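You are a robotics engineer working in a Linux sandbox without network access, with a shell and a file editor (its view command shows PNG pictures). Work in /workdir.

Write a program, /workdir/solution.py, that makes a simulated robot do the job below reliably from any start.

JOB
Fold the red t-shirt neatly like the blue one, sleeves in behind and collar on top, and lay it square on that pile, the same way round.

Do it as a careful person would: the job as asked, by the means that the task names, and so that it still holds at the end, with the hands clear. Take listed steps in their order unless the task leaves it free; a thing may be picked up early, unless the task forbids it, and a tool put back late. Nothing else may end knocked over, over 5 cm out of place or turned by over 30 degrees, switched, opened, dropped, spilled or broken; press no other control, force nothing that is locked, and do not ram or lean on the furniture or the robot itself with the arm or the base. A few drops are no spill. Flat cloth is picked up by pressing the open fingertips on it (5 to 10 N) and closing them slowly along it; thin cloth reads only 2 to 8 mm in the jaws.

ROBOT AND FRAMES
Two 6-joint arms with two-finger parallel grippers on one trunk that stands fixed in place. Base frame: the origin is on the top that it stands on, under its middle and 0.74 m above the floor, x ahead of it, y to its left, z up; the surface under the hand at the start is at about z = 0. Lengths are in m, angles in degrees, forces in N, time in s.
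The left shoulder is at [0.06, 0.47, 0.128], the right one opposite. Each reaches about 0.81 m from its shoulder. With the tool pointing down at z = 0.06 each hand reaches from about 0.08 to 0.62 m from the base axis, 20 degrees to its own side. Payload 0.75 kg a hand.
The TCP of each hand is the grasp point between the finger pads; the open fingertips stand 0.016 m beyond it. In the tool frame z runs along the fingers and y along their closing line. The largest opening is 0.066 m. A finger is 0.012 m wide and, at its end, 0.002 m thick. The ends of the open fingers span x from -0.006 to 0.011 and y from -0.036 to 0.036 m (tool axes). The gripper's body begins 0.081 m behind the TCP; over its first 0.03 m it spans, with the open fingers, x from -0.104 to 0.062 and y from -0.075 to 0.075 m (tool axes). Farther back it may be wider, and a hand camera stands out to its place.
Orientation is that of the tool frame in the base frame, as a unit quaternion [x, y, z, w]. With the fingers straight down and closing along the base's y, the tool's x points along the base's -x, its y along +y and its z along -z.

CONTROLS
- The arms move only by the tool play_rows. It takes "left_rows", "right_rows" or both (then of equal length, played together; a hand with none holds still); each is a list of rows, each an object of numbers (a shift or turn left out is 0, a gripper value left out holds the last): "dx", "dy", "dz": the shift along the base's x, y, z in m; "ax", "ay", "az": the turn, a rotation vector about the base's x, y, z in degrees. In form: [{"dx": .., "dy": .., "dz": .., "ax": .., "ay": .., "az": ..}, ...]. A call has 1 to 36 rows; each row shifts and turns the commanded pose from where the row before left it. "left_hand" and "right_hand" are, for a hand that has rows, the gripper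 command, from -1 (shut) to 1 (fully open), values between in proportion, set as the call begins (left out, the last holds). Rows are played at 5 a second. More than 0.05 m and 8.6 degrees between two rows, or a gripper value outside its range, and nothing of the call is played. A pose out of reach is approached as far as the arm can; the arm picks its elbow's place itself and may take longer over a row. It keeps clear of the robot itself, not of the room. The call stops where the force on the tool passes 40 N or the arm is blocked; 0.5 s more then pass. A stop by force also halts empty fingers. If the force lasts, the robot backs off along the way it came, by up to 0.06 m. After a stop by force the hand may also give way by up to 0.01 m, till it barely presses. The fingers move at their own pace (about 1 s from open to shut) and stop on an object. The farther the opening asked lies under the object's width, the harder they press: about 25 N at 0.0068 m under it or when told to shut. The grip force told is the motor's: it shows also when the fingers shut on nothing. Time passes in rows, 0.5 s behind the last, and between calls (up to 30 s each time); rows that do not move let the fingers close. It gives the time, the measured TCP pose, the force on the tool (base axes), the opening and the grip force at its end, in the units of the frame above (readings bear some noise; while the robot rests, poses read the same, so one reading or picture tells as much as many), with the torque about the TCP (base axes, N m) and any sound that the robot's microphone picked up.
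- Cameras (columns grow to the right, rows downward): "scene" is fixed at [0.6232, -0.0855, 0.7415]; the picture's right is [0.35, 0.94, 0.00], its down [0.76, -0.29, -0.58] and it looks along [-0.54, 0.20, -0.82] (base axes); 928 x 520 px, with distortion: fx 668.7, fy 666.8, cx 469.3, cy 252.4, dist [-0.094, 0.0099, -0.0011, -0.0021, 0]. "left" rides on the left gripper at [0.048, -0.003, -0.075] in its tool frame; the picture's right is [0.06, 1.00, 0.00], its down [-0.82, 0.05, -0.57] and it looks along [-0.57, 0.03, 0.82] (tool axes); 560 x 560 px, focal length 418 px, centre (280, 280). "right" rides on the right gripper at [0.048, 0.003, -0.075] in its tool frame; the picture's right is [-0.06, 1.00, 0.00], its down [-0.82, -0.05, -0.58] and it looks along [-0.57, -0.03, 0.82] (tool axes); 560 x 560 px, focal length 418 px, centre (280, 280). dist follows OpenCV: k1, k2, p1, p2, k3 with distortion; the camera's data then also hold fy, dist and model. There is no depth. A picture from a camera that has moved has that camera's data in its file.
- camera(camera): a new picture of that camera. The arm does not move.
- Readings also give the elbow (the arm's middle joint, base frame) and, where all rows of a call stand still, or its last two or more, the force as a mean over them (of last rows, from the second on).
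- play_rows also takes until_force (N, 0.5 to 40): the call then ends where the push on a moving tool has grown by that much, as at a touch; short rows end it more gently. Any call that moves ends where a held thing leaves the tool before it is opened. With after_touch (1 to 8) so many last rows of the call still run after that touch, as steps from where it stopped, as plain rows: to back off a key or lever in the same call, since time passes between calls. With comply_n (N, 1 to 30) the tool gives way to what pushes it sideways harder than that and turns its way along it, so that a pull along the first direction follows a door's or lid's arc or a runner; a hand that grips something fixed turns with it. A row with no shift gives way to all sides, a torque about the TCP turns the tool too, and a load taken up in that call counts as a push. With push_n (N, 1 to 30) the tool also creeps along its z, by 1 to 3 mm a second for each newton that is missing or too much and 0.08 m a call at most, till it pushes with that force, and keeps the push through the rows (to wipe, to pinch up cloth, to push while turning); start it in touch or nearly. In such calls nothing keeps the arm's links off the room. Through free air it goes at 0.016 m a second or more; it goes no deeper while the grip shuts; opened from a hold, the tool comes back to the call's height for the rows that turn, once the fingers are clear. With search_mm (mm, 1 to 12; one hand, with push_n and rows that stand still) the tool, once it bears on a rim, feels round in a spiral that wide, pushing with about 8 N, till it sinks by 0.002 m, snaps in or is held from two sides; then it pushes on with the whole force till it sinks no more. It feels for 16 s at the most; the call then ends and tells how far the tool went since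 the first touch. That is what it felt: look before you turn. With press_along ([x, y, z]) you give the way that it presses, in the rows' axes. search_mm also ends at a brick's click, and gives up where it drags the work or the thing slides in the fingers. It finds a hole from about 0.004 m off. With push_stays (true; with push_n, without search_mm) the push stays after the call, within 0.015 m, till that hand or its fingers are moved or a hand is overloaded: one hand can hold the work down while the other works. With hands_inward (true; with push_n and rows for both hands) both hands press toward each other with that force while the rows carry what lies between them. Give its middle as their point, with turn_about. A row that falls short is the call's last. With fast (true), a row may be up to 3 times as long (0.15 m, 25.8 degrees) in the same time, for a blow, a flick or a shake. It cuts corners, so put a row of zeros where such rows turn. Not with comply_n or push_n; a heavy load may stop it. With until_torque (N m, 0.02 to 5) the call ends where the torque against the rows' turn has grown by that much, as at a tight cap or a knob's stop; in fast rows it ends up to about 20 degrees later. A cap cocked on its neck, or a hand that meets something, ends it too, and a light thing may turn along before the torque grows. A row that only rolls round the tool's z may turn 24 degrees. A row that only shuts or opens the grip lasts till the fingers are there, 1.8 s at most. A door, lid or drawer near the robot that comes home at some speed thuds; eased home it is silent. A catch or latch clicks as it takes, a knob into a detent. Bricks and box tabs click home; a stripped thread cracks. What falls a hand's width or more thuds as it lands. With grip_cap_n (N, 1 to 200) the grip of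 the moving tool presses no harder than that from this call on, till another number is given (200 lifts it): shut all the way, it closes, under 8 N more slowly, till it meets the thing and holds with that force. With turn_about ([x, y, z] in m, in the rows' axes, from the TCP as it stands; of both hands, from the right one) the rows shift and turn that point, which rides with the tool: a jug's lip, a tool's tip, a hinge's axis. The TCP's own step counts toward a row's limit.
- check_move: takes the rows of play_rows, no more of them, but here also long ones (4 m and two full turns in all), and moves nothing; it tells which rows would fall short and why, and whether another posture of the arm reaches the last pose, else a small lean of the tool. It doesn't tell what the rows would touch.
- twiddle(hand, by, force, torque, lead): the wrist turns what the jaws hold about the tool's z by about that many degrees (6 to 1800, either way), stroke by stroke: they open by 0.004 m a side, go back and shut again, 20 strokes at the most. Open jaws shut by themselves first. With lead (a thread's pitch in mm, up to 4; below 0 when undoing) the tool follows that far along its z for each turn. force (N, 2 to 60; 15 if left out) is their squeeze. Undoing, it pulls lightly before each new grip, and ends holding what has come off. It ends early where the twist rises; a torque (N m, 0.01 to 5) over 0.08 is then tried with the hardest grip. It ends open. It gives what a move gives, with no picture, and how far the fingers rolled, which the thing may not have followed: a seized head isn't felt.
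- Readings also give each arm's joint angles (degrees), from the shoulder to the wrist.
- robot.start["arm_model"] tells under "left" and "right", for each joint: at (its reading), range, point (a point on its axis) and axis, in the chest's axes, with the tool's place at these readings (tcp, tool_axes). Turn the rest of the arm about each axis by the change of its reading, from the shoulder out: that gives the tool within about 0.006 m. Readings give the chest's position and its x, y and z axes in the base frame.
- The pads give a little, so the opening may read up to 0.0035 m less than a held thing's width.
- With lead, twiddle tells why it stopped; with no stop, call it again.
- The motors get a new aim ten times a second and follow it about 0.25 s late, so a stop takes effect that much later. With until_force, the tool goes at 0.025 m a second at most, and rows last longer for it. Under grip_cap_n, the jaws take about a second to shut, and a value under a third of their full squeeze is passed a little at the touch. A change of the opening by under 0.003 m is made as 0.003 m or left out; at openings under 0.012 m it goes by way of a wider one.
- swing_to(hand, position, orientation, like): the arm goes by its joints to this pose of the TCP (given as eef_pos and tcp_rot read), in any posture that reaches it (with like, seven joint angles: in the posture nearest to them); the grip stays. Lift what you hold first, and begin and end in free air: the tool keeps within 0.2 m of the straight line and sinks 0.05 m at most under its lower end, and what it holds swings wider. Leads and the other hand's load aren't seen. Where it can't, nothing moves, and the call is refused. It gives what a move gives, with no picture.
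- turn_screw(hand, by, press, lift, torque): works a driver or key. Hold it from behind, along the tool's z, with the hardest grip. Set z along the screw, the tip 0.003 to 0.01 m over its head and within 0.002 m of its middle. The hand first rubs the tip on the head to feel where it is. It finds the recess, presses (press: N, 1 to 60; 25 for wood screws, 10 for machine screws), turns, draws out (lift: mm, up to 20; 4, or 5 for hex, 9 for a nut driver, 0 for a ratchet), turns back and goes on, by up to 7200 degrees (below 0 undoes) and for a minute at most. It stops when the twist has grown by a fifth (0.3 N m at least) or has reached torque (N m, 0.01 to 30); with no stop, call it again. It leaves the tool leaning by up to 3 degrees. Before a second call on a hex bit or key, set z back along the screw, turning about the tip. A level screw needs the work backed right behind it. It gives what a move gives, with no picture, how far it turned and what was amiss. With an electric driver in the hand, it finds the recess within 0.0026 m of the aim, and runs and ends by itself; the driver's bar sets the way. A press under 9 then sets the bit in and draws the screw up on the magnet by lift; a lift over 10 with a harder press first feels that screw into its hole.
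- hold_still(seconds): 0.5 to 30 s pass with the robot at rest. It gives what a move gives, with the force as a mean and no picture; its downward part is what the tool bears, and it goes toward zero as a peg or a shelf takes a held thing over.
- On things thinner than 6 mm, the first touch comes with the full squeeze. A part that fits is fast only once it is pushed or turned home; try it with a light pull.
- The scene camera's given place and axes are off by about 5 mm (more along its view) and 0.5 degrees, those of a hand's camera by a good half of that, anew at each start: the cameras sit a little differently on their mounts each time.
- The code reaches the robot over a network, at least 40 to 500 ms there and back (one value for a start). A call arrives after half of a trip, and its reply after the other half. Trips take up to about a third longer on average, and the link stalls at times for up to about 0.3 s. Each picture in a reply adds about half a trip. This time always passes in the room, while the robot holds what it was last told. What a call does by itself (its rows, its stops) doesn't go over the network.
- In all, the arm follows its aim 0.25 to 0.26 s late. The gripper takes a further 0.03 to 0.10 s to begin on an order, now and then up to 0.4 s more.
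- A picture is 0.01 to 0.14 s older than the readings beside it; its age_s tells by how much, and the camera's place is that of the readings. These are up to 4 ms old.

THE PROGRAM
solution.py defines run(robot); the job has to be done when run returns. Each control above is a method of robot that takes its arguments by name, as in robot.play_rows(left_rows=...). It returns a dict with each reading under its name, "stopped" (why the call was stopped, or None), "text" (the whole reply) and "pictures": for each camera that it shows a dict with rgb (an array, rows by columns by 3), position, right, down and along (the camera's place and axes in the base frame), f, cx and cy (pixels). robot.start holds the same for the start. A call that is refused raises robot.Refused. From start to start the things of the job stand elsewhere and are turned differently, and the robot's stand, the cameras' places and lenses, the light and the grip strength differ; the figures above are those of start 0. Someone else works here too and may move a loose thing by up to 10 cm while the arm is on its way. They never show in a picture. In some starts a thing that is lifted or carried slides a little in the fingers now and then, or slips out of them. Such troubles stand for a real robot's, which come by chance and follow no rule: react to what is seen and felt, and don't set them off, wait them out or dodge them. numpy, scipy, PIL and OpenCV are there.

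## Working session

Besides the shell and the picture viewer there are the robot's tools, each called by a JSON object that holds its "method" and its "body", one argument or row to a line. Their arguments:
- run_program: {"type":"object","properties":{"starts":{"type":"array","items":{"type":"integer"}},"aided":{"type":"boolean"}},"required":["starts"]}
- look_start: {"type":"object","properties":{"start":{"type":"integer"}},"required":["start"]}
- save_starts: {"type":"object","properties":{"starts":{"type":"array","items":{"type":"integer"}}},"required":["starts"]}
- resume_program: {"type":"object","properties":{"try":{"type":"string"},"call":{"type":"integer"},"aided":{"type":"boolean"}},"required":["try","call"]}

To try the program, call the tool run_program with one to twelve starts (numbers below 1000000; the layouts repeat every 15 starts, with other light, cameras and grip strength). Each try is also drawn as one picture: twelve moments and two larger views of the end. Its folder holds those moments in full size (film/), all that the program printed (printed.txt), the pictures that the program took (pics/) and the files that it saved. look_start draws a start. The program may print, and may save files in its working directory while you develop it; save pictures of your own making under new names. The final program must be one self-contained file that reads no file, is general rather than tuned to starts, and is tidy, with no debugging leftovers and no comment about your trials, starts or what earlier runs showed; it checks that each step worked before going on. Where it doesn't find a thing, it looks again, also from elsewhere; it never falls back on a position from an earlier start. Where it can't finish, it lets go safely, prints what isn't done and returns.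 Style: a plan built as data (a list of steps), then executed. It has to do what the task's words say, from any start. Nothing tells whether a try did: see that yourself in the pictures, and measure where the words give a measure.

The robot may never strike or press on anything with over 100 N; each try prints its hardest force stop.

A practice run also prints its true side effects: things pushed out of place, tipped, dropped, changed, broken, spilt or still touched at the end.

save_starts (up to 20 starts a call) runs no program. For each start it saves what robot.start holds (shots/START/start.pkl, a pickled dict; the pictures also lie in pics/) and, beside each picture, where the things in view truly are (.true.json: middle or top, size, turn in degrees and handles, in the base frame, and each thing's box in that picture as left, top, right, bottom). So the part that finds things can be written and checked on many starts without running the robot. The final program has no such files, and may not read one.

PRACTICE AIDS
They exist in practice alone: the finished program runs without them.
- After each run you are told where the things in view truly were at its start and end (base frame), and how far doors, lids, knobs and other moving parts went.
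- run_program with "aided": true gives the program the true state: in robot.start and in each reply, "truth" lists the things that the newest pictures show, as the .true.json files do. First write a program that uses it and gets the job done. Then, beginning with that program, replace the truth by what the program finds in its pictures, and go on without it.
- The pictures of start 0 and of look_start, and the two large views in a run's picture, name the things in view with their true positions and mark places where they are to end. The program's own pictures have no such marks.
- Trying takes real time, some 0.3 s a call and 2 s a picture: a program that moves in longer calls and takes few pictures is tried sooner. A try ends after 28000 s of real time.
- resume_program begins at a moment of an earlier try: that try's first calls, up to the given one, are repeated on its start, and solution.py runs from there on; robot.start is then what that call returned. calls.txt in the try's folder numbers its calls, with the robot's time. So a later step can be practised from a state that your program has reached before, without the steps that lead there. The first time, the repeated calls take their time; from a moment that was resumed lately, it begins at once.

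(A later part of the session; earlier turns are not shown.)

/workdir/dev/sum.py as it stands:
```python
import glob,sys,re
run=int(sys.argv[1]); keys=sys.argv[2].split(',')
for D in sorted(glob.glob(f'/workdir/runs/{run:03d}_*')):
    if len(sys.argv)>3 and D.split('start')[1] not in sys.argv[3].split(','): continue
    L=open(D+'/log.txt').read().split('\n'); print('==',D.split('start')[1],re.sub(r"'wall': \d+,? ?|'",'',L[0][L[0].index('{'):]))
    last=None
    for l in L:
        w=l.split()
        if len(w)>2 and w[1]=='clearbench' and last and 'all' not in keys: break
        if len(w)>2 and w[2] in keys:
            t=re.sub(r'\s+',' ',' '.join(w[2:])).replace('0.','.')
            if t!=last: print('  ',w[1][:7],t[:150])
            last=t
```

{"method": "run_program", "body": {
  "starts": [15,17,18,19,21,22,24,25,26,28,29,41],
  "aided": true
}}

```text
start 15: the program ran to its end; ended at 395 s after 229 calls; force stops 0; side effects: none; picture: runs/020_start15/film.png
truly, at the start (base frame, m): red merino t-shirt middle [0.375, 0.013, 0.023], its own corners (two of the hem, then the upper outer ends) [[0.284, 0.019, 0.002], [0.335, -0.057, 0.015], [0.403, -0.087, 0.011], [0.37, 0.12, 0.001]], the middle of its top edge [0.468, -0.05, 0.015], 24% lying open; folded blue t-shirt middle [0.385, -0.384, 0.03], turned -89.0 degrees; folded yellow t-shirt middle [0.391, -0.378, 0.01], turned -91.0 degrees; bare cloth beam middle [0.225, 0.408, 0.016], turned -90.0 degrees; black reed middle [0.527, 0.408, 0.047], turned -90.0 degrees
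truly, at the end (base frame, m): red merino t-shirt middle [0.388, -0.385, 0.054], its own corners (two of the hem, then the upper outer ends) [[0.455, -0.368, 0.056], [0.465, -0.404, 0.06], [0.411, -0.364, 0.048], [0.413, -0.423, 0.064]], the middle of its top edge [0.47, -0.394, 0.063], 25% lying open; folded blue t-shirt middle [0.382, -0.384, 0.03], turned -89.0 degrees; folded yellow t-shirt middle [0.381, -0.382, 0.01], turned -89.0 degrees; bare cloth beam middle [0.225, 0.408, 0.016], turned -90.0 degrees; purple spool middle [0.24, -0.565, 0.011], turned -90.0 degrees
truly, parts that move: mailer left lid wing turns from 90 (shut) to 0 (open) degrees: 0 at the start, 0 to 0 on the way, 0 at the end; mailer left back ear turns from 90 (shut) to 0 (open) degrees: 0 at the start, 0 to 0 on the way, 0 at the end; mailer lid flap turns from 90 (shut) to 0 (open) degrees: 0 at the start, 0 to 0 on the way, 0 at the end; mailer left side turns from 90 (shut) to 0 (open) degrees: 0 at the start, 0 to 0 on the way, 0 at the end; mailer lid turns from 90 (shut) to 0 (open) degrees: -0 at the start, -0 to -0 on the way, -0 at the end; mailer back wall turns from 90 (shut) to 0 (open) degrees: -0 at the start, -0 to -0 on the way, -0 at the end; mailer left front ear turns from 90 (shut) to 0 (open) degrees: -0 at the start, -0 to -0 on the way, -0 at the end; mailer right lid wing turns from 90 (shut) to 0 (open) degrees: 0 at the start, 0 to 0 on the way, 0 at the end

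start 17: the program ran to its end; ended at 557 s after 292 calls; force stops 0; side effects: none; picture: runs/020_start17/film.png
truly, at the start (base frame, m): red merino t-shirt middle [0.387, -0.181, 0.023], its own corners (two of the hem, then the upper outer ends) [[0.306, -0.222, 0.002], [0.388, -0.261, 0.015], [0.462, -0.252, 0.011], [0.328, -0.091, 0.001]], the middle of its top edge [0.499, -0.187, 0.015], 24% lying open; folded blue t-shirt middle [0.385, -0.534, 0.03], turned -89.0 degrees; folded yellow t-shirt middle [0.391, -0.529, 0.01], turned -91.0 degrees; white raddle middle [0.388, 0.258, 0.047], turned -90.0 degrees; blue heddle shaft middle [0.423, 0.258, 0.047], turned -90.0 degrees; yellow heddle shaft middle [0.353, 0.258, 0.047], turned -90.0 degrees; red heddle shaft middle [0.458, 0.258, 0.047], turned -90.0 degrees; green heddle shaft middle [0.493, 0.258, 0.047], turned -90.0 degrees; black reed middle [0.528, 0.258, 0.047], turned -90.0 degrees; purple warp beam middle [0.289, 0.258, 0.016], turned -90.0 degrees; bare cloth beam middle [0.225, 0.258, 0.016], turned -90.0 degrees
truly, at the end (base frame, m): red merino t-shirt middle [0.397, -0.532, 0.053], its own corners (two of the hem, then the upper outer ends) [[0.466, -0.505, 0.049], [0.468, -0.564, 0.049], [0.428, -0.499, 0.05], [0.431, -0.565, 0.053]], the middle of its top edge [0.489, -0.529, 0.043], 27% lying open; yellow heddle shaft middle [0.353, 0.258, 0.047], turned -90.0 degrees; white raddle middle [0.388, 0.258, 0.047], turned -90.0 degrees; blue heddle shaft middle [0.423, 0.258, 0.047], turned -90.0 degrees; red heddle shaft middle [0.458, 0.258, 0.047], turned -90.0 degrees; purple warp beam middle [0.289, 0.258, 0.016], turned -90.0 degrees; green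 heddle shaft middle [0.493, 0.258, 0.047], turned -90.0 degrees; bare cloth beam middle [0.225, 0.258, 0.016], turned -90.0 degrees; black reed middle [0.528, 0.258, 0.047], turned -90.0 degrees; folded blue t-shirt middle [0.398, -0.531, 0.03], turned -91.0 degrees; folded yellow t-shirt middle [0.395, -0.53, 0.01], turned -91.0 degrees
truly, parts that move: mailer left lid wing turns from 90 (shut) to 0 (open) degrees: 0 at the start, 0 to 0 on the way, 0 at the end; mailer left back ear turns from 90 (shut) to 0 (open) degrees: 0 at the start, 0 to 0 on the way, 0 at the end; mailer left side turns from 90 (shut) to 0 (open) degrees: 0 at the start, 0 to 0 on the way, 0 at the end; mailer lid flap turns from 90 (shut) to 0 (open) degrees: 0 at the start, 0 to 0 on the way, 0 at the end; mailer lid turns from 90 (shut) to 0 (open) degrees: -0 at the start, -0 to -0 on the way, -0 at the end

start 18: the program ran to its end; ended at 394 s after 229 calls; force stops 0; side effects: none; picture: runs/020_start18/film.png
truly, at the start (base frame, m): red merino t-shirt middle [0.357, -0.229, 0.023], its own corners (two of the hem, then the upper outer ends) [[0.269, -0.251, 0.002], [0.341, -0.308, 0.015], [0.415, -0.315, 0.011], [0.319, -0.128, 0.001]], the middle of its top edge [0.465, -0.259, 0.015], 24% lying open; folded blue t-shirt middle [0.385, -0.584, 0.03], turned -89.0 degrees; folded yellow t-shirt middle [0.391, -0.579, 0.01], turned -91.0 degrees; white raddle middle [0.388, 0.208, 0.047], turned -90.0 degrees; blue heddle shaft middle [0.423, 0.208, 0.047], turned -90.0 degrees; yellow heddle shaft middle [0.353, 0.208, 0.047], turned -90.0 degrees; red heddle shaft middle [0.458, 0.208, 0.047], turned -90.0 degrees; green heddle shaft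 middle [0.493, 0.208, 0.047], turned -90.0 degrees; black reed middle [0.528, 0.208, 0.047], turned -90.0 degrees; purple warp beam middle [0.289, 0.208, 0.016], turned -90.0 degrees; bare cloth beam middle [0.225, 0.208, 0.016], turned -90.0 degrees; purple spool middle [0.24, -0.765, 0.011], turned -90.0 degrees
truly, at the end (base frame, m): red merino t-shirt middle [0.385, -0.581, 0.053], its own corners (two of the hem, then the upper outer ends) [[0.462, -0.55, 0.05], [0.462, -0.61, 0.049], [0.423, -0.555, 0.05], [0.417, -0.615, 0.065]], the middle of its top edge [0.474, -0.592, 0.049], 27% lying open; yellow heddle shaft middle [0.353, 0.208, 0.047], turned -90.0 degrees; white raddle middle [0.388, 0.208, 0.047], turned -90.0 degrees; blue heddle shaft middle [0.423, 0.208, 0.047], turned -90.0 degrees; red heddle shaft middle [0.458, 0.208, 0.047], turned -90.0 degrees; purple warp beam middle [0.289, 0.208, 0.016], turned -90.0 degrees; green heddle shaft middle [0.493, 0.208, 0.047], turned -90.0 degrees; bare cloth beam middle [0.225, 0.208, 0.016], turned -90.0 degrees; black reed middle [0.528, 0.208, 0.047], turned -90.0 degrees; folded blue t-shirt middle [0.383, -0.583, 0.03], turned -92.0 degrees; folded yellow t-shirt middle [0.38, -0.579, 0.01], turned -93.0 degrees
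truly, parts that move: mailer left lid wing turns from 90 (shut) to 0 (open) degrees: 0 at the start, 0 to 0 on the way, 0 at the end; mailer left back ear turns from 90 (shut) to 0 (open) degrees: 0 at the start, 0 to 0 on the way, 0 at the end; mailer left side turns from 90 (shut) to 0 (open) degrees: 0 at the start, 0 to 0 on the way, 0 at the end; mailer lid flap turns from 90 (shut) to 0 (open) degrees: 0 at the start, 0 to 0 on the way, 0 at the end; mailer lid turns from 90 (shut) to 0 (open) degrees: -0 at the start, -0 to -0 on the way, -0 at the end

start 19: the program ran to its end; ended at 565 s after 296 calls; force stops 0; side effects: knit pile was pushed out of place; knit pile is still touched; knit tee is still touched; picture: runs/020_start19/film.png
truly, at the start (base frame, m): red merino t-shirt middle [0.413, -0.039, 0.023], its own corners (two of the hem, then the upper outer ends) [[0.322, -0.027, 0.002], [0.368, -0.106, 0.015], [0.435, -0.141, 0.011], [0.414, 0.069, 0.001]], the middle of its top edge [0.502, -0.107, 0.015], 24% lying open; folded blue t-shirt middle [0.385, -0.434, 0.03], turned -89.0 degrees; blue heddle shaft middle [0.422, 0.358, 0.047], turned -90.0 degrees; folded yellow t-shirt middle [0.391, -0.428, 0.01], turned -91.0 degrees; black reed middle [0.527, 0.358, 0.047], turned -90.0 degrees
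truly, at the end (base frame, m): red merino t-shirt middle [0.383, -0.193, 0.054], its own corners (two of the hem, then the upper outer ends) [[0.458, -0.162, 0.049], [0.462, -0.212, 0.052], [0.391, -0.202, 0.045], [0.408, -0.244, 0.063]], the middle of its top edge [0.472, -0.216, 0.054], 27% lying open; folded yellow t-shirt middle [0.381, -0.19, 0.01], turned -96.0 degrees; folded blue t-shirt middle [0.384, -0.192, 0.03], turned -96.0 degrees; green heddle shaft middle [0.492, 0.358, 0.047], turned -90.0 degrees; black reed middle [0.527, 0.358, 0.047], turned -90.0 degrees
truly, parts that move: mailer left lid wing turns from 90 (shut) to 0 (open) degrees: 0 at the start, 0 to 0 on the way, 0 at the end; mailer left back ear turns from 90 (shut) to 0 (open) degrees: 0 at the start, 0 to 0 on the way, 0 at the end; mailer lid flap turns from 90 (shut) to 0 (open) degrees: 0 at the start, 0 to 0 on the way, 0 at the end; mailer left side turns from 90 (shut) to 0 (open) degrees: 0 at the start, 0 to 0 on the way, 0 at the end; mailer lid turns from 90 (shut) to 0 (open) degrees: -0 at the start, -0 to -0 on the way, -0 at the end; mailer back wall turns from 90 (shut) to 0 (open) degrees: -0 at the start, -0 to -0 on the way, -0 at the end; mailer left front ear turns from 90 (shut) to 0 (open) degrees: -0 at the start, -0 to -0 on the way, -0 at the end
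enough

start 21: the program ran to its end; ended at 367 s after 207 calls; force stops 0; side effects: none; picture: runs/020_start21/film.png
truly, at the start (base frame, m): red merino t-shirt middle [0.381, 0.16, 0.023], its own corners (two of the hem, then the upper outer ends) [[0.296, 0.126, 0.002], [0.375, 0.079, 0.015], [0.45, 0.082, 0.011], [0.33, 0.254, 0.001]], the middle of its top edge [0.492, 0.144, 0.015], 24% lying open; folded blue t-shirt middle [0.385, -0.284, 0.03], turned -89.0 degrees; yellow heddle shaft middle [0.352, 0.508, 0.047], turned -90.0 degrees; white raddle middle [0.387, 0.508, 0.047], turned -90.0 degrees; blue heddle shaft middle [0.422, 0.508, 0.047], turned -90.0 degrees; folded yellow t-shirt middle [0.391, -0.278, 0.01], turned -91.0 degrees; red heddle shaft middle [0.457, 0.508, 0.047], turned -90.0 degrees; purple warp beam middle [0.289, 0.508, 0.016], turned -90.0 degrees; green heddle shaft middle [0.492, 0.508, 0.047], turned -90.0 degrees; black reed middle [0.527, 0.508, 0.047], turned -90.0 degrees
truly, at the end (base frame, m): red merino t-shirt middle [0.386, -0.281, 0.053], its own corners (two of the hem, then the upper outer ends) [[0.451, -0.27, 0.049], [0.447, -0.302, 0.052], [0.428, -0.25, 0.066], [0.426, -0.232, 0.05]], the middle of its top edge [0.478, -0.289, 0.042], 27% lying open; folded blue t-shirt middle [0.388, -0.283, 0.03], turned -94.0 degrees; folded yellow t-shirt middle [0.386, -0.281, 0.01], turned -94.0 degrees; yellow heddle shaft middle [0.352, 0.508, 0.047], turned -90.0 degrees; purple spool middle [0.24, -0.465, 0.011], turned -90.0 degrees; white raddle middle [0.387, 0.508, 0.047], turned -90.0 degrees; blue heddle shaft middle [0.422, 0.508, 0.047], turned -90.0 degrees; red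 heddle shaft middle [0.457, 0.508, 0.047], turned -90.0 degrees; purple warp beam middle [0.289, 0.508, 0.016], turned -90.0 degrees; green heddle shaft middle [0.492, 0.508, 0.047], turned -90.0 degrees; blue spool middle [0.24, -0.54, 0.011], turned -90.0 degrees; black reed middle [0.527, 0.508, 0.047], turned -90.0 degrees
truly, parts that move: mailer left lid wing turns from 90 (shut) to 0 (open) degrees: 0 at the start, 0 to 0 on the way, 0 at the end; mailer left back ear turns from 90 (shut) to 0 (open) degrees: 0 at the start, 0 to 0 on the way, 0 at the end; mailer lid flap turns from 90 (shut) to 0 (open) degrees: 0 at the start, 0 to 0 on the way, 0 at the end; mailer left side turns from 90 (shut) to 0 (open) degrees: 0 at the start, 0 to 0 on the way, 0 at the end; mailer left front ear turns from 90 (shut) to 0 (open) degrees: -0 at the start, -0 to -0 on the way, -0 at the end; mailer lid turns from 90 (shut) to 0 (open) degrees: -0 at the start, -0 to -0 on the way, -0 at the end; mailer back wall turns from 90 (shut) to 0 (open) degrees: -0 at the start, -0 to -0 on the way, -0 at the end

start 22: the program ran to its end; ended at 432 s after 227 calls; force stops 0; side effects: none; picture: runs/020_start22/film.png
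truly, at the start (base frame, m): red merino t-shirt middle [0.387, -0.257, 0.023], its own corners (two of the hem, then the upper outer ends) [[0.296, -0.259, 0.002], [0.354, -0.33, 0.015], [0.425, -0.354, 0.011], [0.373, -0.15, 0.001]], the middle of its top edge [0.486, -0.311, 0.015], 24% lying open; white raddle middle [0.387, 0.208, 0.047], turned -90.0 degrees; blue heddle shaft middle [0.422, 0.208, 0.047], turned -90.0 degrees; yellow heddle shaft middle [0.352, 0.208, 0.047], turned -90.0 degrees; red heddle shaft middle [0.457, 0.208, 0.047], turned -90.0 degrees; green heddle shaft middle [0.492, 0.208, 0.047], turned -90.0 degrees; folded blue t-shirt middle [0.385, -0.584, 0.03], turned -89.0 degrees; black reed middle [0.527, 0.208, 0.047], turned -90.0 degrees; purple warp beam middle [0.289, 0.208, 0.016], turned -90.0 degrees; folded yellow t-shirt middle [0.391, -0.578, 0.01], turned -91.0 degrees; bare cloth beam middle [0.225, 0.208, 0.016], turned -90.0 degrees
truly, at the end (base frame, m): red merino t-shirt middle [0.394, -0.589, 0.053], its own corners (two of the hem, then the upper outer ends) [[0.477, -0.558, 0.047], [0.473, -0.607, 0.054], [0.421, -0.59, 0.045], [0.42, -0.622, 0.063]], the middle of its top edge [0.487, -0.604, 0.05], 27% lying open; yellow heddle shaft middle [0.352, 0.208, 0.047], turned -90.0 degrees; white raddle middle [0.387, 0.208, 0.047], turned -90.0 degrees; blue heddle shaft middle [0.422, 0.208, 0.047], turned -90.0 degrees; red heddle shaft middle [0.457, 0.208, 0.047], turned -90.0 degrees; purple warp beam middle [0.289, 0.208, 0.016], turned -90.0 degrees; green heddle shaft middle [0.492, 0.208, 0.047], turned -90.0 degrees; bare cloth beam middle [0.225, 0.208, 0.016], turned -90.0 degrees; black reed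 middle [0.527, 0.208, 0.047], turned -90.0 degrees; folded blue t-shirt middle [0.394, -0.582, 0.03], turned -91.0 degrees; folded yellow t-shirt middle [0.392, -0.58, 0.01], turned -91.0 degrees
truly, parts that move: mailer left lid wing turns from 90 (shut) to 0 (open) degrees: 0 at the start, 0 to 0 on the way, 0 at the end; mailer left back ear turns from 90 (shut) to 0 (open) degrees: 0 at the start, 0 to 0 on the way, 0 at the end; mailer left side turns from 90 (shut) to 0 (open) degrees: 0 at the start, 0 to 0 on the way, 0 at the end; mailer lid flap turns from 90 (shut) to 0 (open) degrees: 0 at the start, 0 to 0 on the way, 0 at the end; mailer lid turns from 90 (shut) to 0 (open) degrees: -0 at the start, -0 to -0 on the way, -0 at the end

start 24: the program ran to its end; ended at 374 s after 215 calls; force stops 0; side effects: none; picture: runs/020_start24/film.png
truly, at the start (base frame, m): red merino t-shirt middle [0.337, -0.166, 0.023], its own corners (two of the hem, then the upper outer ends) [[0.26, -0.213, 0.002], [0.345, -0.246, 0.015], [0.418, -0.232, 0.011], [0.272, -0.081, 0.001]], the middle of its top edge [0.45, -0.164, 0.015], 24% lying open; folded blue t-shirt middle [0.335, -0.534, 0.03], turned -89.0 degrees; folded yellow t-shirt middle [0.341, -0.529, 0.01], turned -91.0 degrees; red heddle shaft middle [0.408, 0.258, 0.047], turned -90.0 degrees; blue heddle shaft middle [0.373, 0.258, 0.047], turned -90.0 degrees; green heddle shaft middle [0.443, 0.258, 0.047], turned -90.0 degrees; white raddle middle [0.338, 0.258, 0.047], turned -90.0 degrees; black reed middle [0.478, 0.258, 0.047], turned -90.0 degrees; yellow heddle shaft middle [0.303, 0.258, 0.047], turned -90.0 degrees; purple warp beam middle [0.239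, 0.258, 0.016], turned -90.0 degrees; bare cloth beam middle [0.175, 0.258, 0.016], turned -90.0 degrees
truly, at the end (base frame, m): red merino t-shirt middle [0.334, -0.53, 0.054], its own corners (two of the hem, then the upper outer ends) [[0.402, -0.508, 0.054], [0.38, -0.563, 0.053], [0.362, -0.509, 0.05], [0.378, -0.564, 0.066]], the middle of its top edge [0.428, -0.54, 0.043], 27% lying open; white raddle middle [0.338, 0.258, 0.047], turned -90.0 degrees; yellow heddle shaft middle [0.303, 0.258, 0.047], turned -90.0 degrees; blue heddle shaft middle [0.373, 0.258, 0.047], turned -90.0 degrees; red heddle shaft middle [0.408, 0.258, 0.047], turned -90.0 degrees; green heddle shaft middle [0.443, 0.258, 0.047], turned -90.0 degrees; black reed middle [0.478, 0.258, 0.047], turned -90.0 degrees; purple warp beam middle [0.239, 0.258, 0.016], turned -90.0 degrees; bare cloth beam middle [0.175, 0.258, 0.016], turned -90.0 degrees; folded blue t-shirt middle [0.335, -0.532, 0.03], turned -93.0 degrees; folded yellow t-shirt middle [0.332, -0.528, 0.01], turned -92.0 degrees
truly, parts that move: mailer left lid wing turns from 90 (shut) to 0 (open) degrees: 0 at the start, 0 to 0 on the way, 0 at the end; mailer left back ear turns from 90 (shut) to 0 (open) degrees: 0 at the start, 0 to 0 on the way, 0 at the end; mailer left side turns from 90 (shut) to 0 (open) degrees: 0 at the start, 0 to 0 on the way, 0 at the end; mailer lid flap turns from 90 (shut) to 0 (open) degrees: 0 at the start, 0 to 0 on the way, 0 at the end; mailer lid turns from 90 (shut) to 0 (open) degrees: -0 at the start, -0 to -0 on the way, -0 at the end

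start 25: the program ran to its end; ended at 416 s after 227 calls; force stops 0; side effects: none; picture: runs/020_start25/film.png
truly, at the start (base frame, m): red merino t-shirt middle [0.402, -0.019, 0.023], its own corners (two of the hem, then the upper outer ends) [[0.316, -0.05, 0.002], [0.393, -0.099, 0.015], [0.468, -0.1, 0.011], [0.354, 0.077, 0.001]], the middle of its top edge [0.512, -0.039, 0.015], 24% lying open; folded blue t-shirt middle [0.385, -0.434, 0.03], turned -89.0 degrees; folded yellow t-shirt middle [0.391, -0.429, 0.01], turned -91.0 degrees; yellow heddle shaft middle [0.353, 0.358, 0.047], turned -90.0 degrees; white raddle middle [0.388, 0.358, 0.047], turned -90.0 degrees; blue heddle shaft middle [0.423, 0.358, 0.047], turned -90.0 degrees; red heddle shaft middle [0.458, 0.358, 0.047], turned -90.0 degrees; purple warp beam middle [0.289, 0.358, 0.016], turned -90.0 degrees; green heddle shaft middle [0.493, 0.358, 0.047], turned -90.0 degrees; bare cloth beam middle [0.225, 0.358, 0.016], turned -90.0 degrees; black reed middle [0.528, 0.358, 0.047], turned -90.0 degrees
truly, at the end (base frame, m): red merino t-shirt middle [0.384, -0.436, 0.053], its own corners (two of the hem, then the upper outer ends) [[0.457, -0.396, 0.046], [0.458, -0.458, 0.058], [0.398, -0.489, 0.056], [0.418, -0.475, 0.063]], the middle of its top edge [0.469, -0.456, 0.046], 28% lying open; yellow heddle shaft middle [0.353, 0.358, 0.047], turned -90.0 degrees; white raddle middle [0.388, 0.358, 0.047], turned -90.0 degrees; blue heddle shaft middle [0.423, 0.358, 0.047], turned -90.0 degrees; red heddle shaft middle [0.458, 0.358, 0.047], turned -90.0 degrees; purple warp beam middle [0.289, 0.358, 0.016], turned -90.0 degrees; folded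 blue t-shirt middle [0.383, -0.434, 0.03], turned -94.0 degrees; green heddle shaft middle [0.493, 0.358, 0.047], turned -90.0 degrees; bare cloth beam middle [0.225, 0.358, 0.016], turned -90.0 degrees; folded yellow t-shirt middle [0.385, -0.427, 0.01], turned -91.0 degrees; black reed middle [0.528, 0.358, 0.047], turned -90.0 degrees
truly, parts that move: mailer left lid wing turns from 90 (shut) to 0 (open) degrees: 0 at the start, 0 to 0 on the way, 0 at the end; mailer left back ear turns from 90 (shut) to 0 (open) degrees: 0 at the start, 0 to 0 on the way, 0 at the end; mailer lid flap turns from 90 (shut) to 0 (open) degrees: 0 at the start, 0 to 0 on the way, 0 at the end; mailer left side turns from 90 (shut) to 0 (open) degrees: 0 at the start, 0 to 0 on the way, 0 at the end; mailer lid turns from 90 (shut) to 0 (open) degrees: -0 at the start, -0 to -0 on the way, -0 at the end

start 26: the program ran to its end; ended at 380 s after 207 calls; force stops 0; side effects: none; picture: runs/020_start26/film.png
truly, at the start (base frame, m): red merino t-shirt middle [0.356, 0.22, 0.023], its own corners (two of the hem, then the upper outer ends) [[0.265, 0.213, 0.002], [0.326, 0.145, 0.015], [0.398, 0.124, 0.011], [0.336, 0.325, 0.001]], the middle of its top edge [0.457, 0.171, 0.015], 24% lying open; mailer left lid wing middle [0.339, -0.536, 0.002], turned to 0.0 degrees (shut 90.0, open 0.0); blue spool middle [0.24, -0.44, 0.011], turned -90.0 degrees; mailer left back ear middle [0.252, -0.526, 0.002], turned to 0.0 degrees (shut 90.0, open 0.0); mailer lid flap middle [0.416, -0.64, 0.002], turned to 0.0 degrees (shut 90.0, open 0.0); mailer lid middle [0.337, -0.64, 0.002], turned to -0.0 degrees (shut 90.0, open 0.0); purple spool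 middle [0.24, -0.365, 0.011], turned -90.0 degrees; leaflet middle [0.589, -0.64, 0.133], turned -90.0 degrees; mailer back wall middle [0.253, -0.64, 0.002], turned to -0.0 degrees (shut 90.0, open 0.0); mailer left side middle [0.163, -0.526, 0.002], turned to 0.0 degrees (shut 90.0, open 0.0); folded blue t-shirt middle [0.385, -0.184, 0.03], turned -89.0 degrees; mailer right lid wing middle [0.339, -0.744, 0.002], turned to 0.0 degrees (shut 90.0, open 0.0); mailer middle [0.163, -0.64, 0.002], turned -90.0 degrees; folded yellow t-shirt middle [0.391, -0.179, 0.01], turned -91.0 degrees; yellow heddle shaft middle [0.353, 0.608, 0.047], turned -90.0 degrees; white raddle middle [0.388, 0.608, 0.047], turned -90.0 degrees
truly, at the end (base frame, m): red merino t-shirt middle [0.381, -0.183, 0.052], its own corners (two of the hem, then the upper outer ends) [[0.482, -0.124, 0.048], [0.454, -0.24, 0.05], [0.416, -0.151, 0.058], [0.408, -0.169, 0.046]], the middle of its top edge [0.469, -0.18, 0.048], 28% lying open; folded blue t-shirt middle [0.378, -0.187, 0.03], turned -92.0 degrees; purple spool middle [0.24, -0.365, 0.011], turned -90.0 degrees; folded yellow t-shirt middle [0.376, -0.181, 0.01], turned -92.0 degrees; blue spool middle [0.24, -0.44, 0.011], turned -90.0 degrees; mailer left back ear middle [0.252, -0.526, 0.002], turned to 0.0 degrees (shut 90.0, open 0.0); mailer left lid wing middle [0.339, -0.536, 0.002], turned to 0.0 degrees (shut 90.0, open 0.0); mailer left side middle [0.163, -0.526, 0.002], turned to 0.0 degrees (shut 90.0, open 0.0)
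truly, parts that move: mailer left lid wing turns from 90 (shut) to 0 (open) degrees: 0 at the start, 0 to 0 on the way, 0 at the end; mailer left back ear turns from 90 (shut) to 0 (open) degrees: 0 at the start, 0 to 0 on the way, 0 at the end; mailer lid flap turns from 90 (shut) to 0 (open) degrees: 0 at the start, 0 to 0 on the way, 0 at the end; mailer lid turns from 90 (shut) to 0 (open) degrees: -0 at the start, -0 to -0 on the way, -0 at the end; mailer back wall turns from 90 (shut) to 0 (open) degrees: -0 at the start, -0 to -0 on the way, -0 at the end; mailer left side turns from 90 (shut) to 0 (open) degrees: 0 at the start, 0 to 0 on the way, 0 at the end; mailer right lid wing turns from 90 (shut) to 0 (open) degrees: 0 at the start, 0 to 0 on the way, 0 at the end; mailer front wall turns from 90 (shut) to 0 (open) degrees: -0 at the start, -0 to -0 on the way, -0 at the end

start 28: the program ran to its end; ended at 385 s after 231 calls; force stops 0; side effects: none; picture: runs/020_start28/film.png
truly, at the start (base frame, m): red merino t-shirt middle [0.369, -0.148, 0.023], its own corners (two of the hem, then the upper outer ends) [[0.28, -0.131, 0.002], [0.321, -0.213, 0.015], [0.385, -0.251, 0.011], [0.378, -0.041, 0.001]], the middle of its top edge [0.454, -0.222, 0.015], 24% lying open; yellow heddle shaft middle [0.352, 0.308, 0.047], turned -90.0 degrees; purple warp beam middle [0.289, 0.308, 0.016], turned -90.0 degrees; white raddle middle [0.387, 0.308, 0.047], turned -90.0 degrees; bare cloth beam middle [0.225, 0.308, 0.016], turned -90.0 degrees; blue heddle shaft middle [0.422, 0.308, 0.047], turned -90.0 degrees; red heddle shaft middle [0.457, 0.308, 0.047], turned -90.0 degrees; green heddle shaft middle [0.492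, 0.308, 0.047], turned -90.0 degrees; folded blue t-shirt middle [0.385, -0.484, 0.03], turned -89.0 degrees; black reed middle [0.527, 0.308, 0.047], turned -90.0 degrees; folded yellow t-shirt middle [0.391, -0.478, 0.01], turned -91.0 degrees
truly, at the end (base frame, m): red merino t-shirt middle [0.384, -0.476, 0.053], its own corners (two of the hem, then the upper outer ends) [[0.441, -0.468, 0.047], [0.456, -0.513, 0.049], [0.416, -0.449, 0.056], [0.43, -0.507, 0.057]], the middle of its top edge [0.48, -0.483, 0.042], 28% lying open; yellow heddle shaft middle [0.352, 0.308, 0.047], turned -90.0 degrees; white raddle middle [0.387, 0.308, 0.047], turned -90.0 degrees; blue heddle shaft middle [0.422, 0.308, 0.047], turned -90.0 degrees; red heddle shaft middle [0.457, 0.308, 0.047], turned -90.0 degrees; purple warp beam middle [0.289, 0.308, 0.016], turned -90.0 degrees; folded blue t-shirt middle [0.388, -0.482, 0.03], turned -90.0 degrees; green heddle shaft middle [0.492, 0.308, 0.047], turned -90.0 degrees; bare cloth beam middle [0.225, 0.308, 0.016], turned -90.0 degrees; folded yellow t-shirt middle [0.387, -0.479, 0.01], turned -91.0 degrees; black reed middle [0.527, 0.308, 0.047], turned -90.0 degrees
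truly, parts that move: mailer left lid wing turns from 90 (shut) to 0 (open) degrees: 0 at the start, 0 to 0 on the way, 0 at the end; mailer left back ear turns from 90 (shut) to 0 (open) degrees: 0 at the start, 0 to 0 on the way, 0 at the end; mailer lid flap turns from 90 (shut) to 0 (open) degrees: 0 at the start, 0 to 0 on the way, 0 at the end; mailer left side turns from 90 (shut) to 0 (open) degrees: 0 at the start, 0 to 0 on the way, 0 at the end; mailer lid turns from 90 (shut) to 0 (open) degrees: -0 at the start, -0 to -0 on the way, -0 at the end

start 29: the program ran to its end; ended at 399 s after 230 calls; force stops 0; side effects: none; picture: runs/020_start29/film.png
truly, at the start (base frame, m): red merino t-shirt middle [0.296, -0.079, 0.023], its own corners (two of the hem, then the upper outer ends) [[0.207, -0.061, 0.002], [0.247, -0.143, 0.015], [0.312, -0.182, 0.011], [0.305, 0.028, 0.001]], the middle of its top edge [0.381, -0.153, 0.015], 24% lying open; yellow heddle shaft middle [0.352, 0.308, 0.047], turned -90.0 degrees; purple warp beam middle [0.289, 0.308, 0.016], turned -90.0 degrees; white raddle middle [0.387, 0.308, 0.047], turned -90.0 degrees; bare cloth beam middle [0.225, 0.308, 0.016], turned -90.0 degrees; blue heddle shaft middle [0.422, 0.308, 0.047], turned -90.0 degrees; red heddle shaft middle [0.457, 0.308, 0.047], turned -90.0 degrees; green heddle shaft middle [0.492, 0.308, 0.047], turned -90.0 degrees; folded blue t-shirt middle [0.385, -0.484, 0.03], turned -89.0 degrees; folded yellow t-shirt middle [0.391, -0.478, 0.01], turned -91.0 degrees; black reed middle [0.527, 0.308, 0.047], turned -90.0 degrees
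truly, at the end (base frame, m): red merino t-shirt middle [0.399, -0.482, 0.053], its own corners (two of the hem, then the upper outer ends) [[0.479, -0.454, 0.047], [0.481, -0.501, 0.05], [0.392, -0.555, 0.054], [0.443, -0.502, 0.06]], the middle of its top edge [0.493, -0.499, 0.054], 27% lying open; yellow heddle shaft middle [0.352, 0.308, 0.047], turned -90.0 degrees; white raddle middle [0.387, 0.308, 0.047], turned -90.0 degrees; blue heddle shaft middle [0.422, 0.308, 0.047], turned -90.0 degrees; red heddle shaft middle [0.457, 0.308, 0.047], turned -90.0 degrees; purple warp beam middle [0.289, 0.308, 0.016], turned -90.0 degrees; green heddle shaft middle [0.492, 0.308, 0.047], turned -90.0 degrees; folded blue t-shirt middle [0.391, -0.479, 0.03], turned -90.0 degrees; bare cloth beam middle [0.225, 0.308, 0.016], turned -90.0 degrees; black reed middle [0.527, 0.308, 0.047], turned -90.0 degrees; folded yellow t-shirt middle [0.389, -0.478, 0.01], turned -90.0 degrees
truly, parts that move: mailer left lid wing turns from 90 (shut) to 0 (open) degrees: 0 at the start, 0 to 0 on the way, 0 at the end; mailer left back ear turns from 90 (shut) to 0 (open) degrees: 0 at the start, 0 to 0 on the way, 0 at the end; mailer lid flap turns from 90 (shut) to 0 (open) degrees: 0 at the start, 0 to 0 on the way, 0 at the end; mailer left side turns from 90 (shut) to 0 (open) degrees: 0 at the start, 0 to 0 on the way, 0 at the end; mailer lid turns from 90 (shut) to 0 (open) degrees: -0 at the start, -0 to -0 on the way, -0 at the end

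start 41: the program ran to its end; ended at 463 s after 262 calls; force stops 0; side effects: knit tee is still touched; picture: runs/020_start41/film.png
truly, at the start (base frame, m): red merino t-shirt middle [0.356, 0.22, 0.023], its own corners (two of the hem, then the upper outer ends) [[0.265, 0.213, 0.002], [0.326, 0.145, 0.015], [0.398, 0.124, 0.011], [0.336, 0.325, 0.001]], the middle of its top edge [0.457, 0.171, 0.015], 24% lying open; mailer left lid wing middle [0.339, -0.536, 0.002], turned to 0.0 degrees (shut 90.0, open 0.0); blue spool middle [0.24, -0.44, 0.011], turned -90.0 degrees; mailer left back ear middle [0.252, -0.526, 0.002], turned to 0.0 degrees (shut 90.0, open 0.0); mailer lid flap middle [0.416, -0.64, 0.002], turned to 0.0 degrees (shut 90.0, open 0.0); mailer lid middle [0.337, -0.64, 0.002], turned to -0.0 degrees (shut 90.0, open 0.0); purple spool middle [0.24, -0.365, 0.011], turned -90.0 degrees; leaflet middle [0.589, -0.64, 0.133], turned -90.0 degrees; mailer back wall middle [0.253, -0.64, 0.002], turned to -0.0 degrees (shut 90.0, open 0.0); mailer left side middle [0.163, -0.526, 0.002], turned to 0.0 degrees (shut 90.0, open 0.0); yellow heddle shaft middle [0.353, 0.608, 0.047], turned -90.0 degrees; white raddle middle [0.388, 0.608, 0.047], turned -90.0 degrees; folded blue t-shirt middle [0.385, -0.184, 0.03], turned -89.0 degrees; blue heddle shaft middle [0.423, 0.608, 0.047], turned -90.0 degrees; mailer right lid wing middle [0.339, -0.744, 0.002], turned to 0.0 degrees (shut 90.0, open 0.0); mailer middle [0.163, -0.64, 0.002], turned -90.0 degrees
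truly, at the end (base frame, m): red merino t-shirt middle [0.551, 0.33, 0.415], its own corners (two of the hem, then the upper outer ends) [[0.542, 0.354, 0.265], [0.559, 0.338, 0.229], [0.594, 0.307, 0.317], [0.568, 0.401, 0.474]], the middle of its top edge [0.566, 0.361, 0.517], 11% lying open; folded blue t-shirt middle [0.385, -0.184, 0.03], turned -89.0 degrees; purple spool middle [0.24, -0.365, 0.011], turned -90.0 degrees; folded yellow t-shirt middle [0.391, -0.179, 0.01], turned -91.0 degrees; blue spool middle [0.24, -0.44, 0.011], turned -90.0 degrees; mailer left lid wing middle [0.339, -0.536, 0.002], turned to 0.0 degrees (shut 90.0, open 0.0); mailer left back ear middle [0.252, -0.526, 0.002], turned to 0.0 degrees (shut 90.0, open 0.0); mailer left side middle [0.163, -0.526, 0.002], turned to 0.0 degrees (shut 90.0, open 0.0)
truly, parts that move: mailer left lid wing turns from 90 (shut) to 0 (open) degrees: 0 at the start, 0 to 0 on the way, 0 at the end; mailer left back ear turns from 90 (shut) to 0 (open) degrees: 0 at the start, 0 to 0 on the way, 0 at the end; mailer lid flap turns from 90 (shut) to 0 (open) degrees: 0 at the start, 0 to 0 on the way, 0 at the end; mailer lid turns from 90 (shut) to 0 (open) degrees: -0 at the start, -0 to -0 on the way, -0 at the end; mailer back wall turns from 90 (shut) to 0 (open) degrees: -0 at the start, -0 to -0 on the way, -0 at the end; mailer left side turns from 90 (shut) to 0 (open) degrees: 0 at the start, 0 to 0 on the way, 0 at the end; mailer right lid wing turns from 90 (shut) to 0 (open) degrees: 0 at the start, 0 to 0 on the way, 0 at the end
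enough
```

```bash
cd /workdir; python3 dev/sum.py 020 laid,home,SETBACK 2>&1 | cut -c1-190; cd dev; python3 top.py 6 320 .14 20::layonpile@-1,~returnpile@-1
```

```text
== 15 {deep0: 0.02, op0: 0.056}
   lineupp SETBACK the pile would run into the shirt
   layonpi laid [.003 . ] -.288 (.182 .174) collar -.009 .681 bare .319 .536
   returnp home [.012 .286] -1.343
   returnp SETBACK the pile is not in its place
   returnp home [.009 .218] -2.126
   returnp SETBACK the pile is not in its place
   returnp home [.009 .119] -3.540
   returnp SETBACK the pile is not in its place
   returnp home [ .005 -.003] -2.489
== 17 {heap: 1}
   spread SETBACK the hem does not lie straight
== 18 {quick: 1}
   layonpi laid [.005 .008] -.908 (.188 .184) collar -.003 .735 bare .130 .315
   returnp home [.002 .474] .556
   returnp SETBACK the pile is not in its place
   returnp home [.007 .396] -.587
   returnp SETBACK the pile is not in its place
   returnp home [.011 .113] -1.434
   returnp SETBACK the pile is not in its place
   returnp home [ . -.008] -1.208
== 19 {heap: 1}
   spread SETBACK something has been moved
   spread SETBACK the hem does not lie straight
== 21 {quick: 1}
   layonpi laid [.005 .002] .337 (.198 .170) collar .004 .767 bare .329 .559
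   returnp home [.005 .252] -1.249
   returnp SETBACK the pile is not in its place
   returnp home [.006 .12 ] -1.020
   returnp SETBACK the pile is not in its place
   returnp home [ .002 -.004] -2.296
== 22 {}
   layonpi laid [.002 .001] -2.258 (.191 .181) collar -.004 .762 bare .137 .321
   returnp home [.006 .477] 1.314
   returnp SETBACK the pile is not in its place
   returnp home [.01 .401] -.089
   returnp SETBACK the pile is not in its place
   returnp home [.014 .114] -1.325
   returnp SETBACK the pile is not in its place
   returnp home [ .014 -.007] -1.077
== 24 {quick: 1}
   layonpi laid [.006 .004] .040 (.194 .181) collar .001 .732 bare .164 .369
   returnp home [-.002 .425] -1.556
   returnp SETBACK the pile is not in its place
   returnp home [.003 .117] -4.345
   returnp SETBACK the pile is not in its place
   returnp home [-.001 -.002] -4.385
== 25 {}
   lineupp SETBACK the pile would run into the shirt
   layonpi laid [.005 .01 ] 1.986 (.194 .183) collar -.015 .751 bare .247 .461
   returnp home [.006 .32 ] -.985
   returnp SETBACK the pile is not in its place
   returnp home [.002 .109] -5.122
   returnp SETBACK the pile is not in its place
   returnp home [-.002 -.006] -4.777
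== 26 {}
   layonpi laid [.004 .007] -.615 (.190 .190) collar .006 .669 bare .329 .549
   returnp home [.004 .252] .898
   returnp SETBACK the pile is not in its place
   returnp home [.003 .113] -2.812
   returnp SETBACK the pile is not in its place
   returnp home [-.002 -.006] -3.108
== 28 {quick: 1}
   lineupp SETBACK the pile would run into the shirt
   layonpi laid [.001 .008] -1.370 (.199 .185) collar -.006 .701 bare .214 .429
   returnp home [.003 .382] .029
   returnp SETBACK the pile is not in its place
   returnp home [.006 .309] -.720
   returnp SETBACK the pile is not in its place
   returnp home [.01 .115] -1.398
   returnp SETBACK the pile is not in its place
   returnp home [ .006 -.002] -.400
== 29 {deep3: 0.024, op3: 0.052, land: 0.038}
   lineupp SETBACK the pile would run into the shirt
   layonpi laid [.009 .008] -1.198 (.192 .179) collar -.012 .655 bare .205 .419
   returnp home [.004 .383] 1.399
   returnp SETBACK the pile is not in its place
   returnp home [.004 .312] .286
   returnp SETBACK the pile is not in its place
   returnp home [.011 .114] -.448
   returnp SETBACK the pile is not in its place
   returnp home [ .012 -.004] -.957
== 41 {deep0: 0.02, op0: 0.056, quick: 1}
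   slideas SETBACK the folded shirt is not as wide as the pile
```

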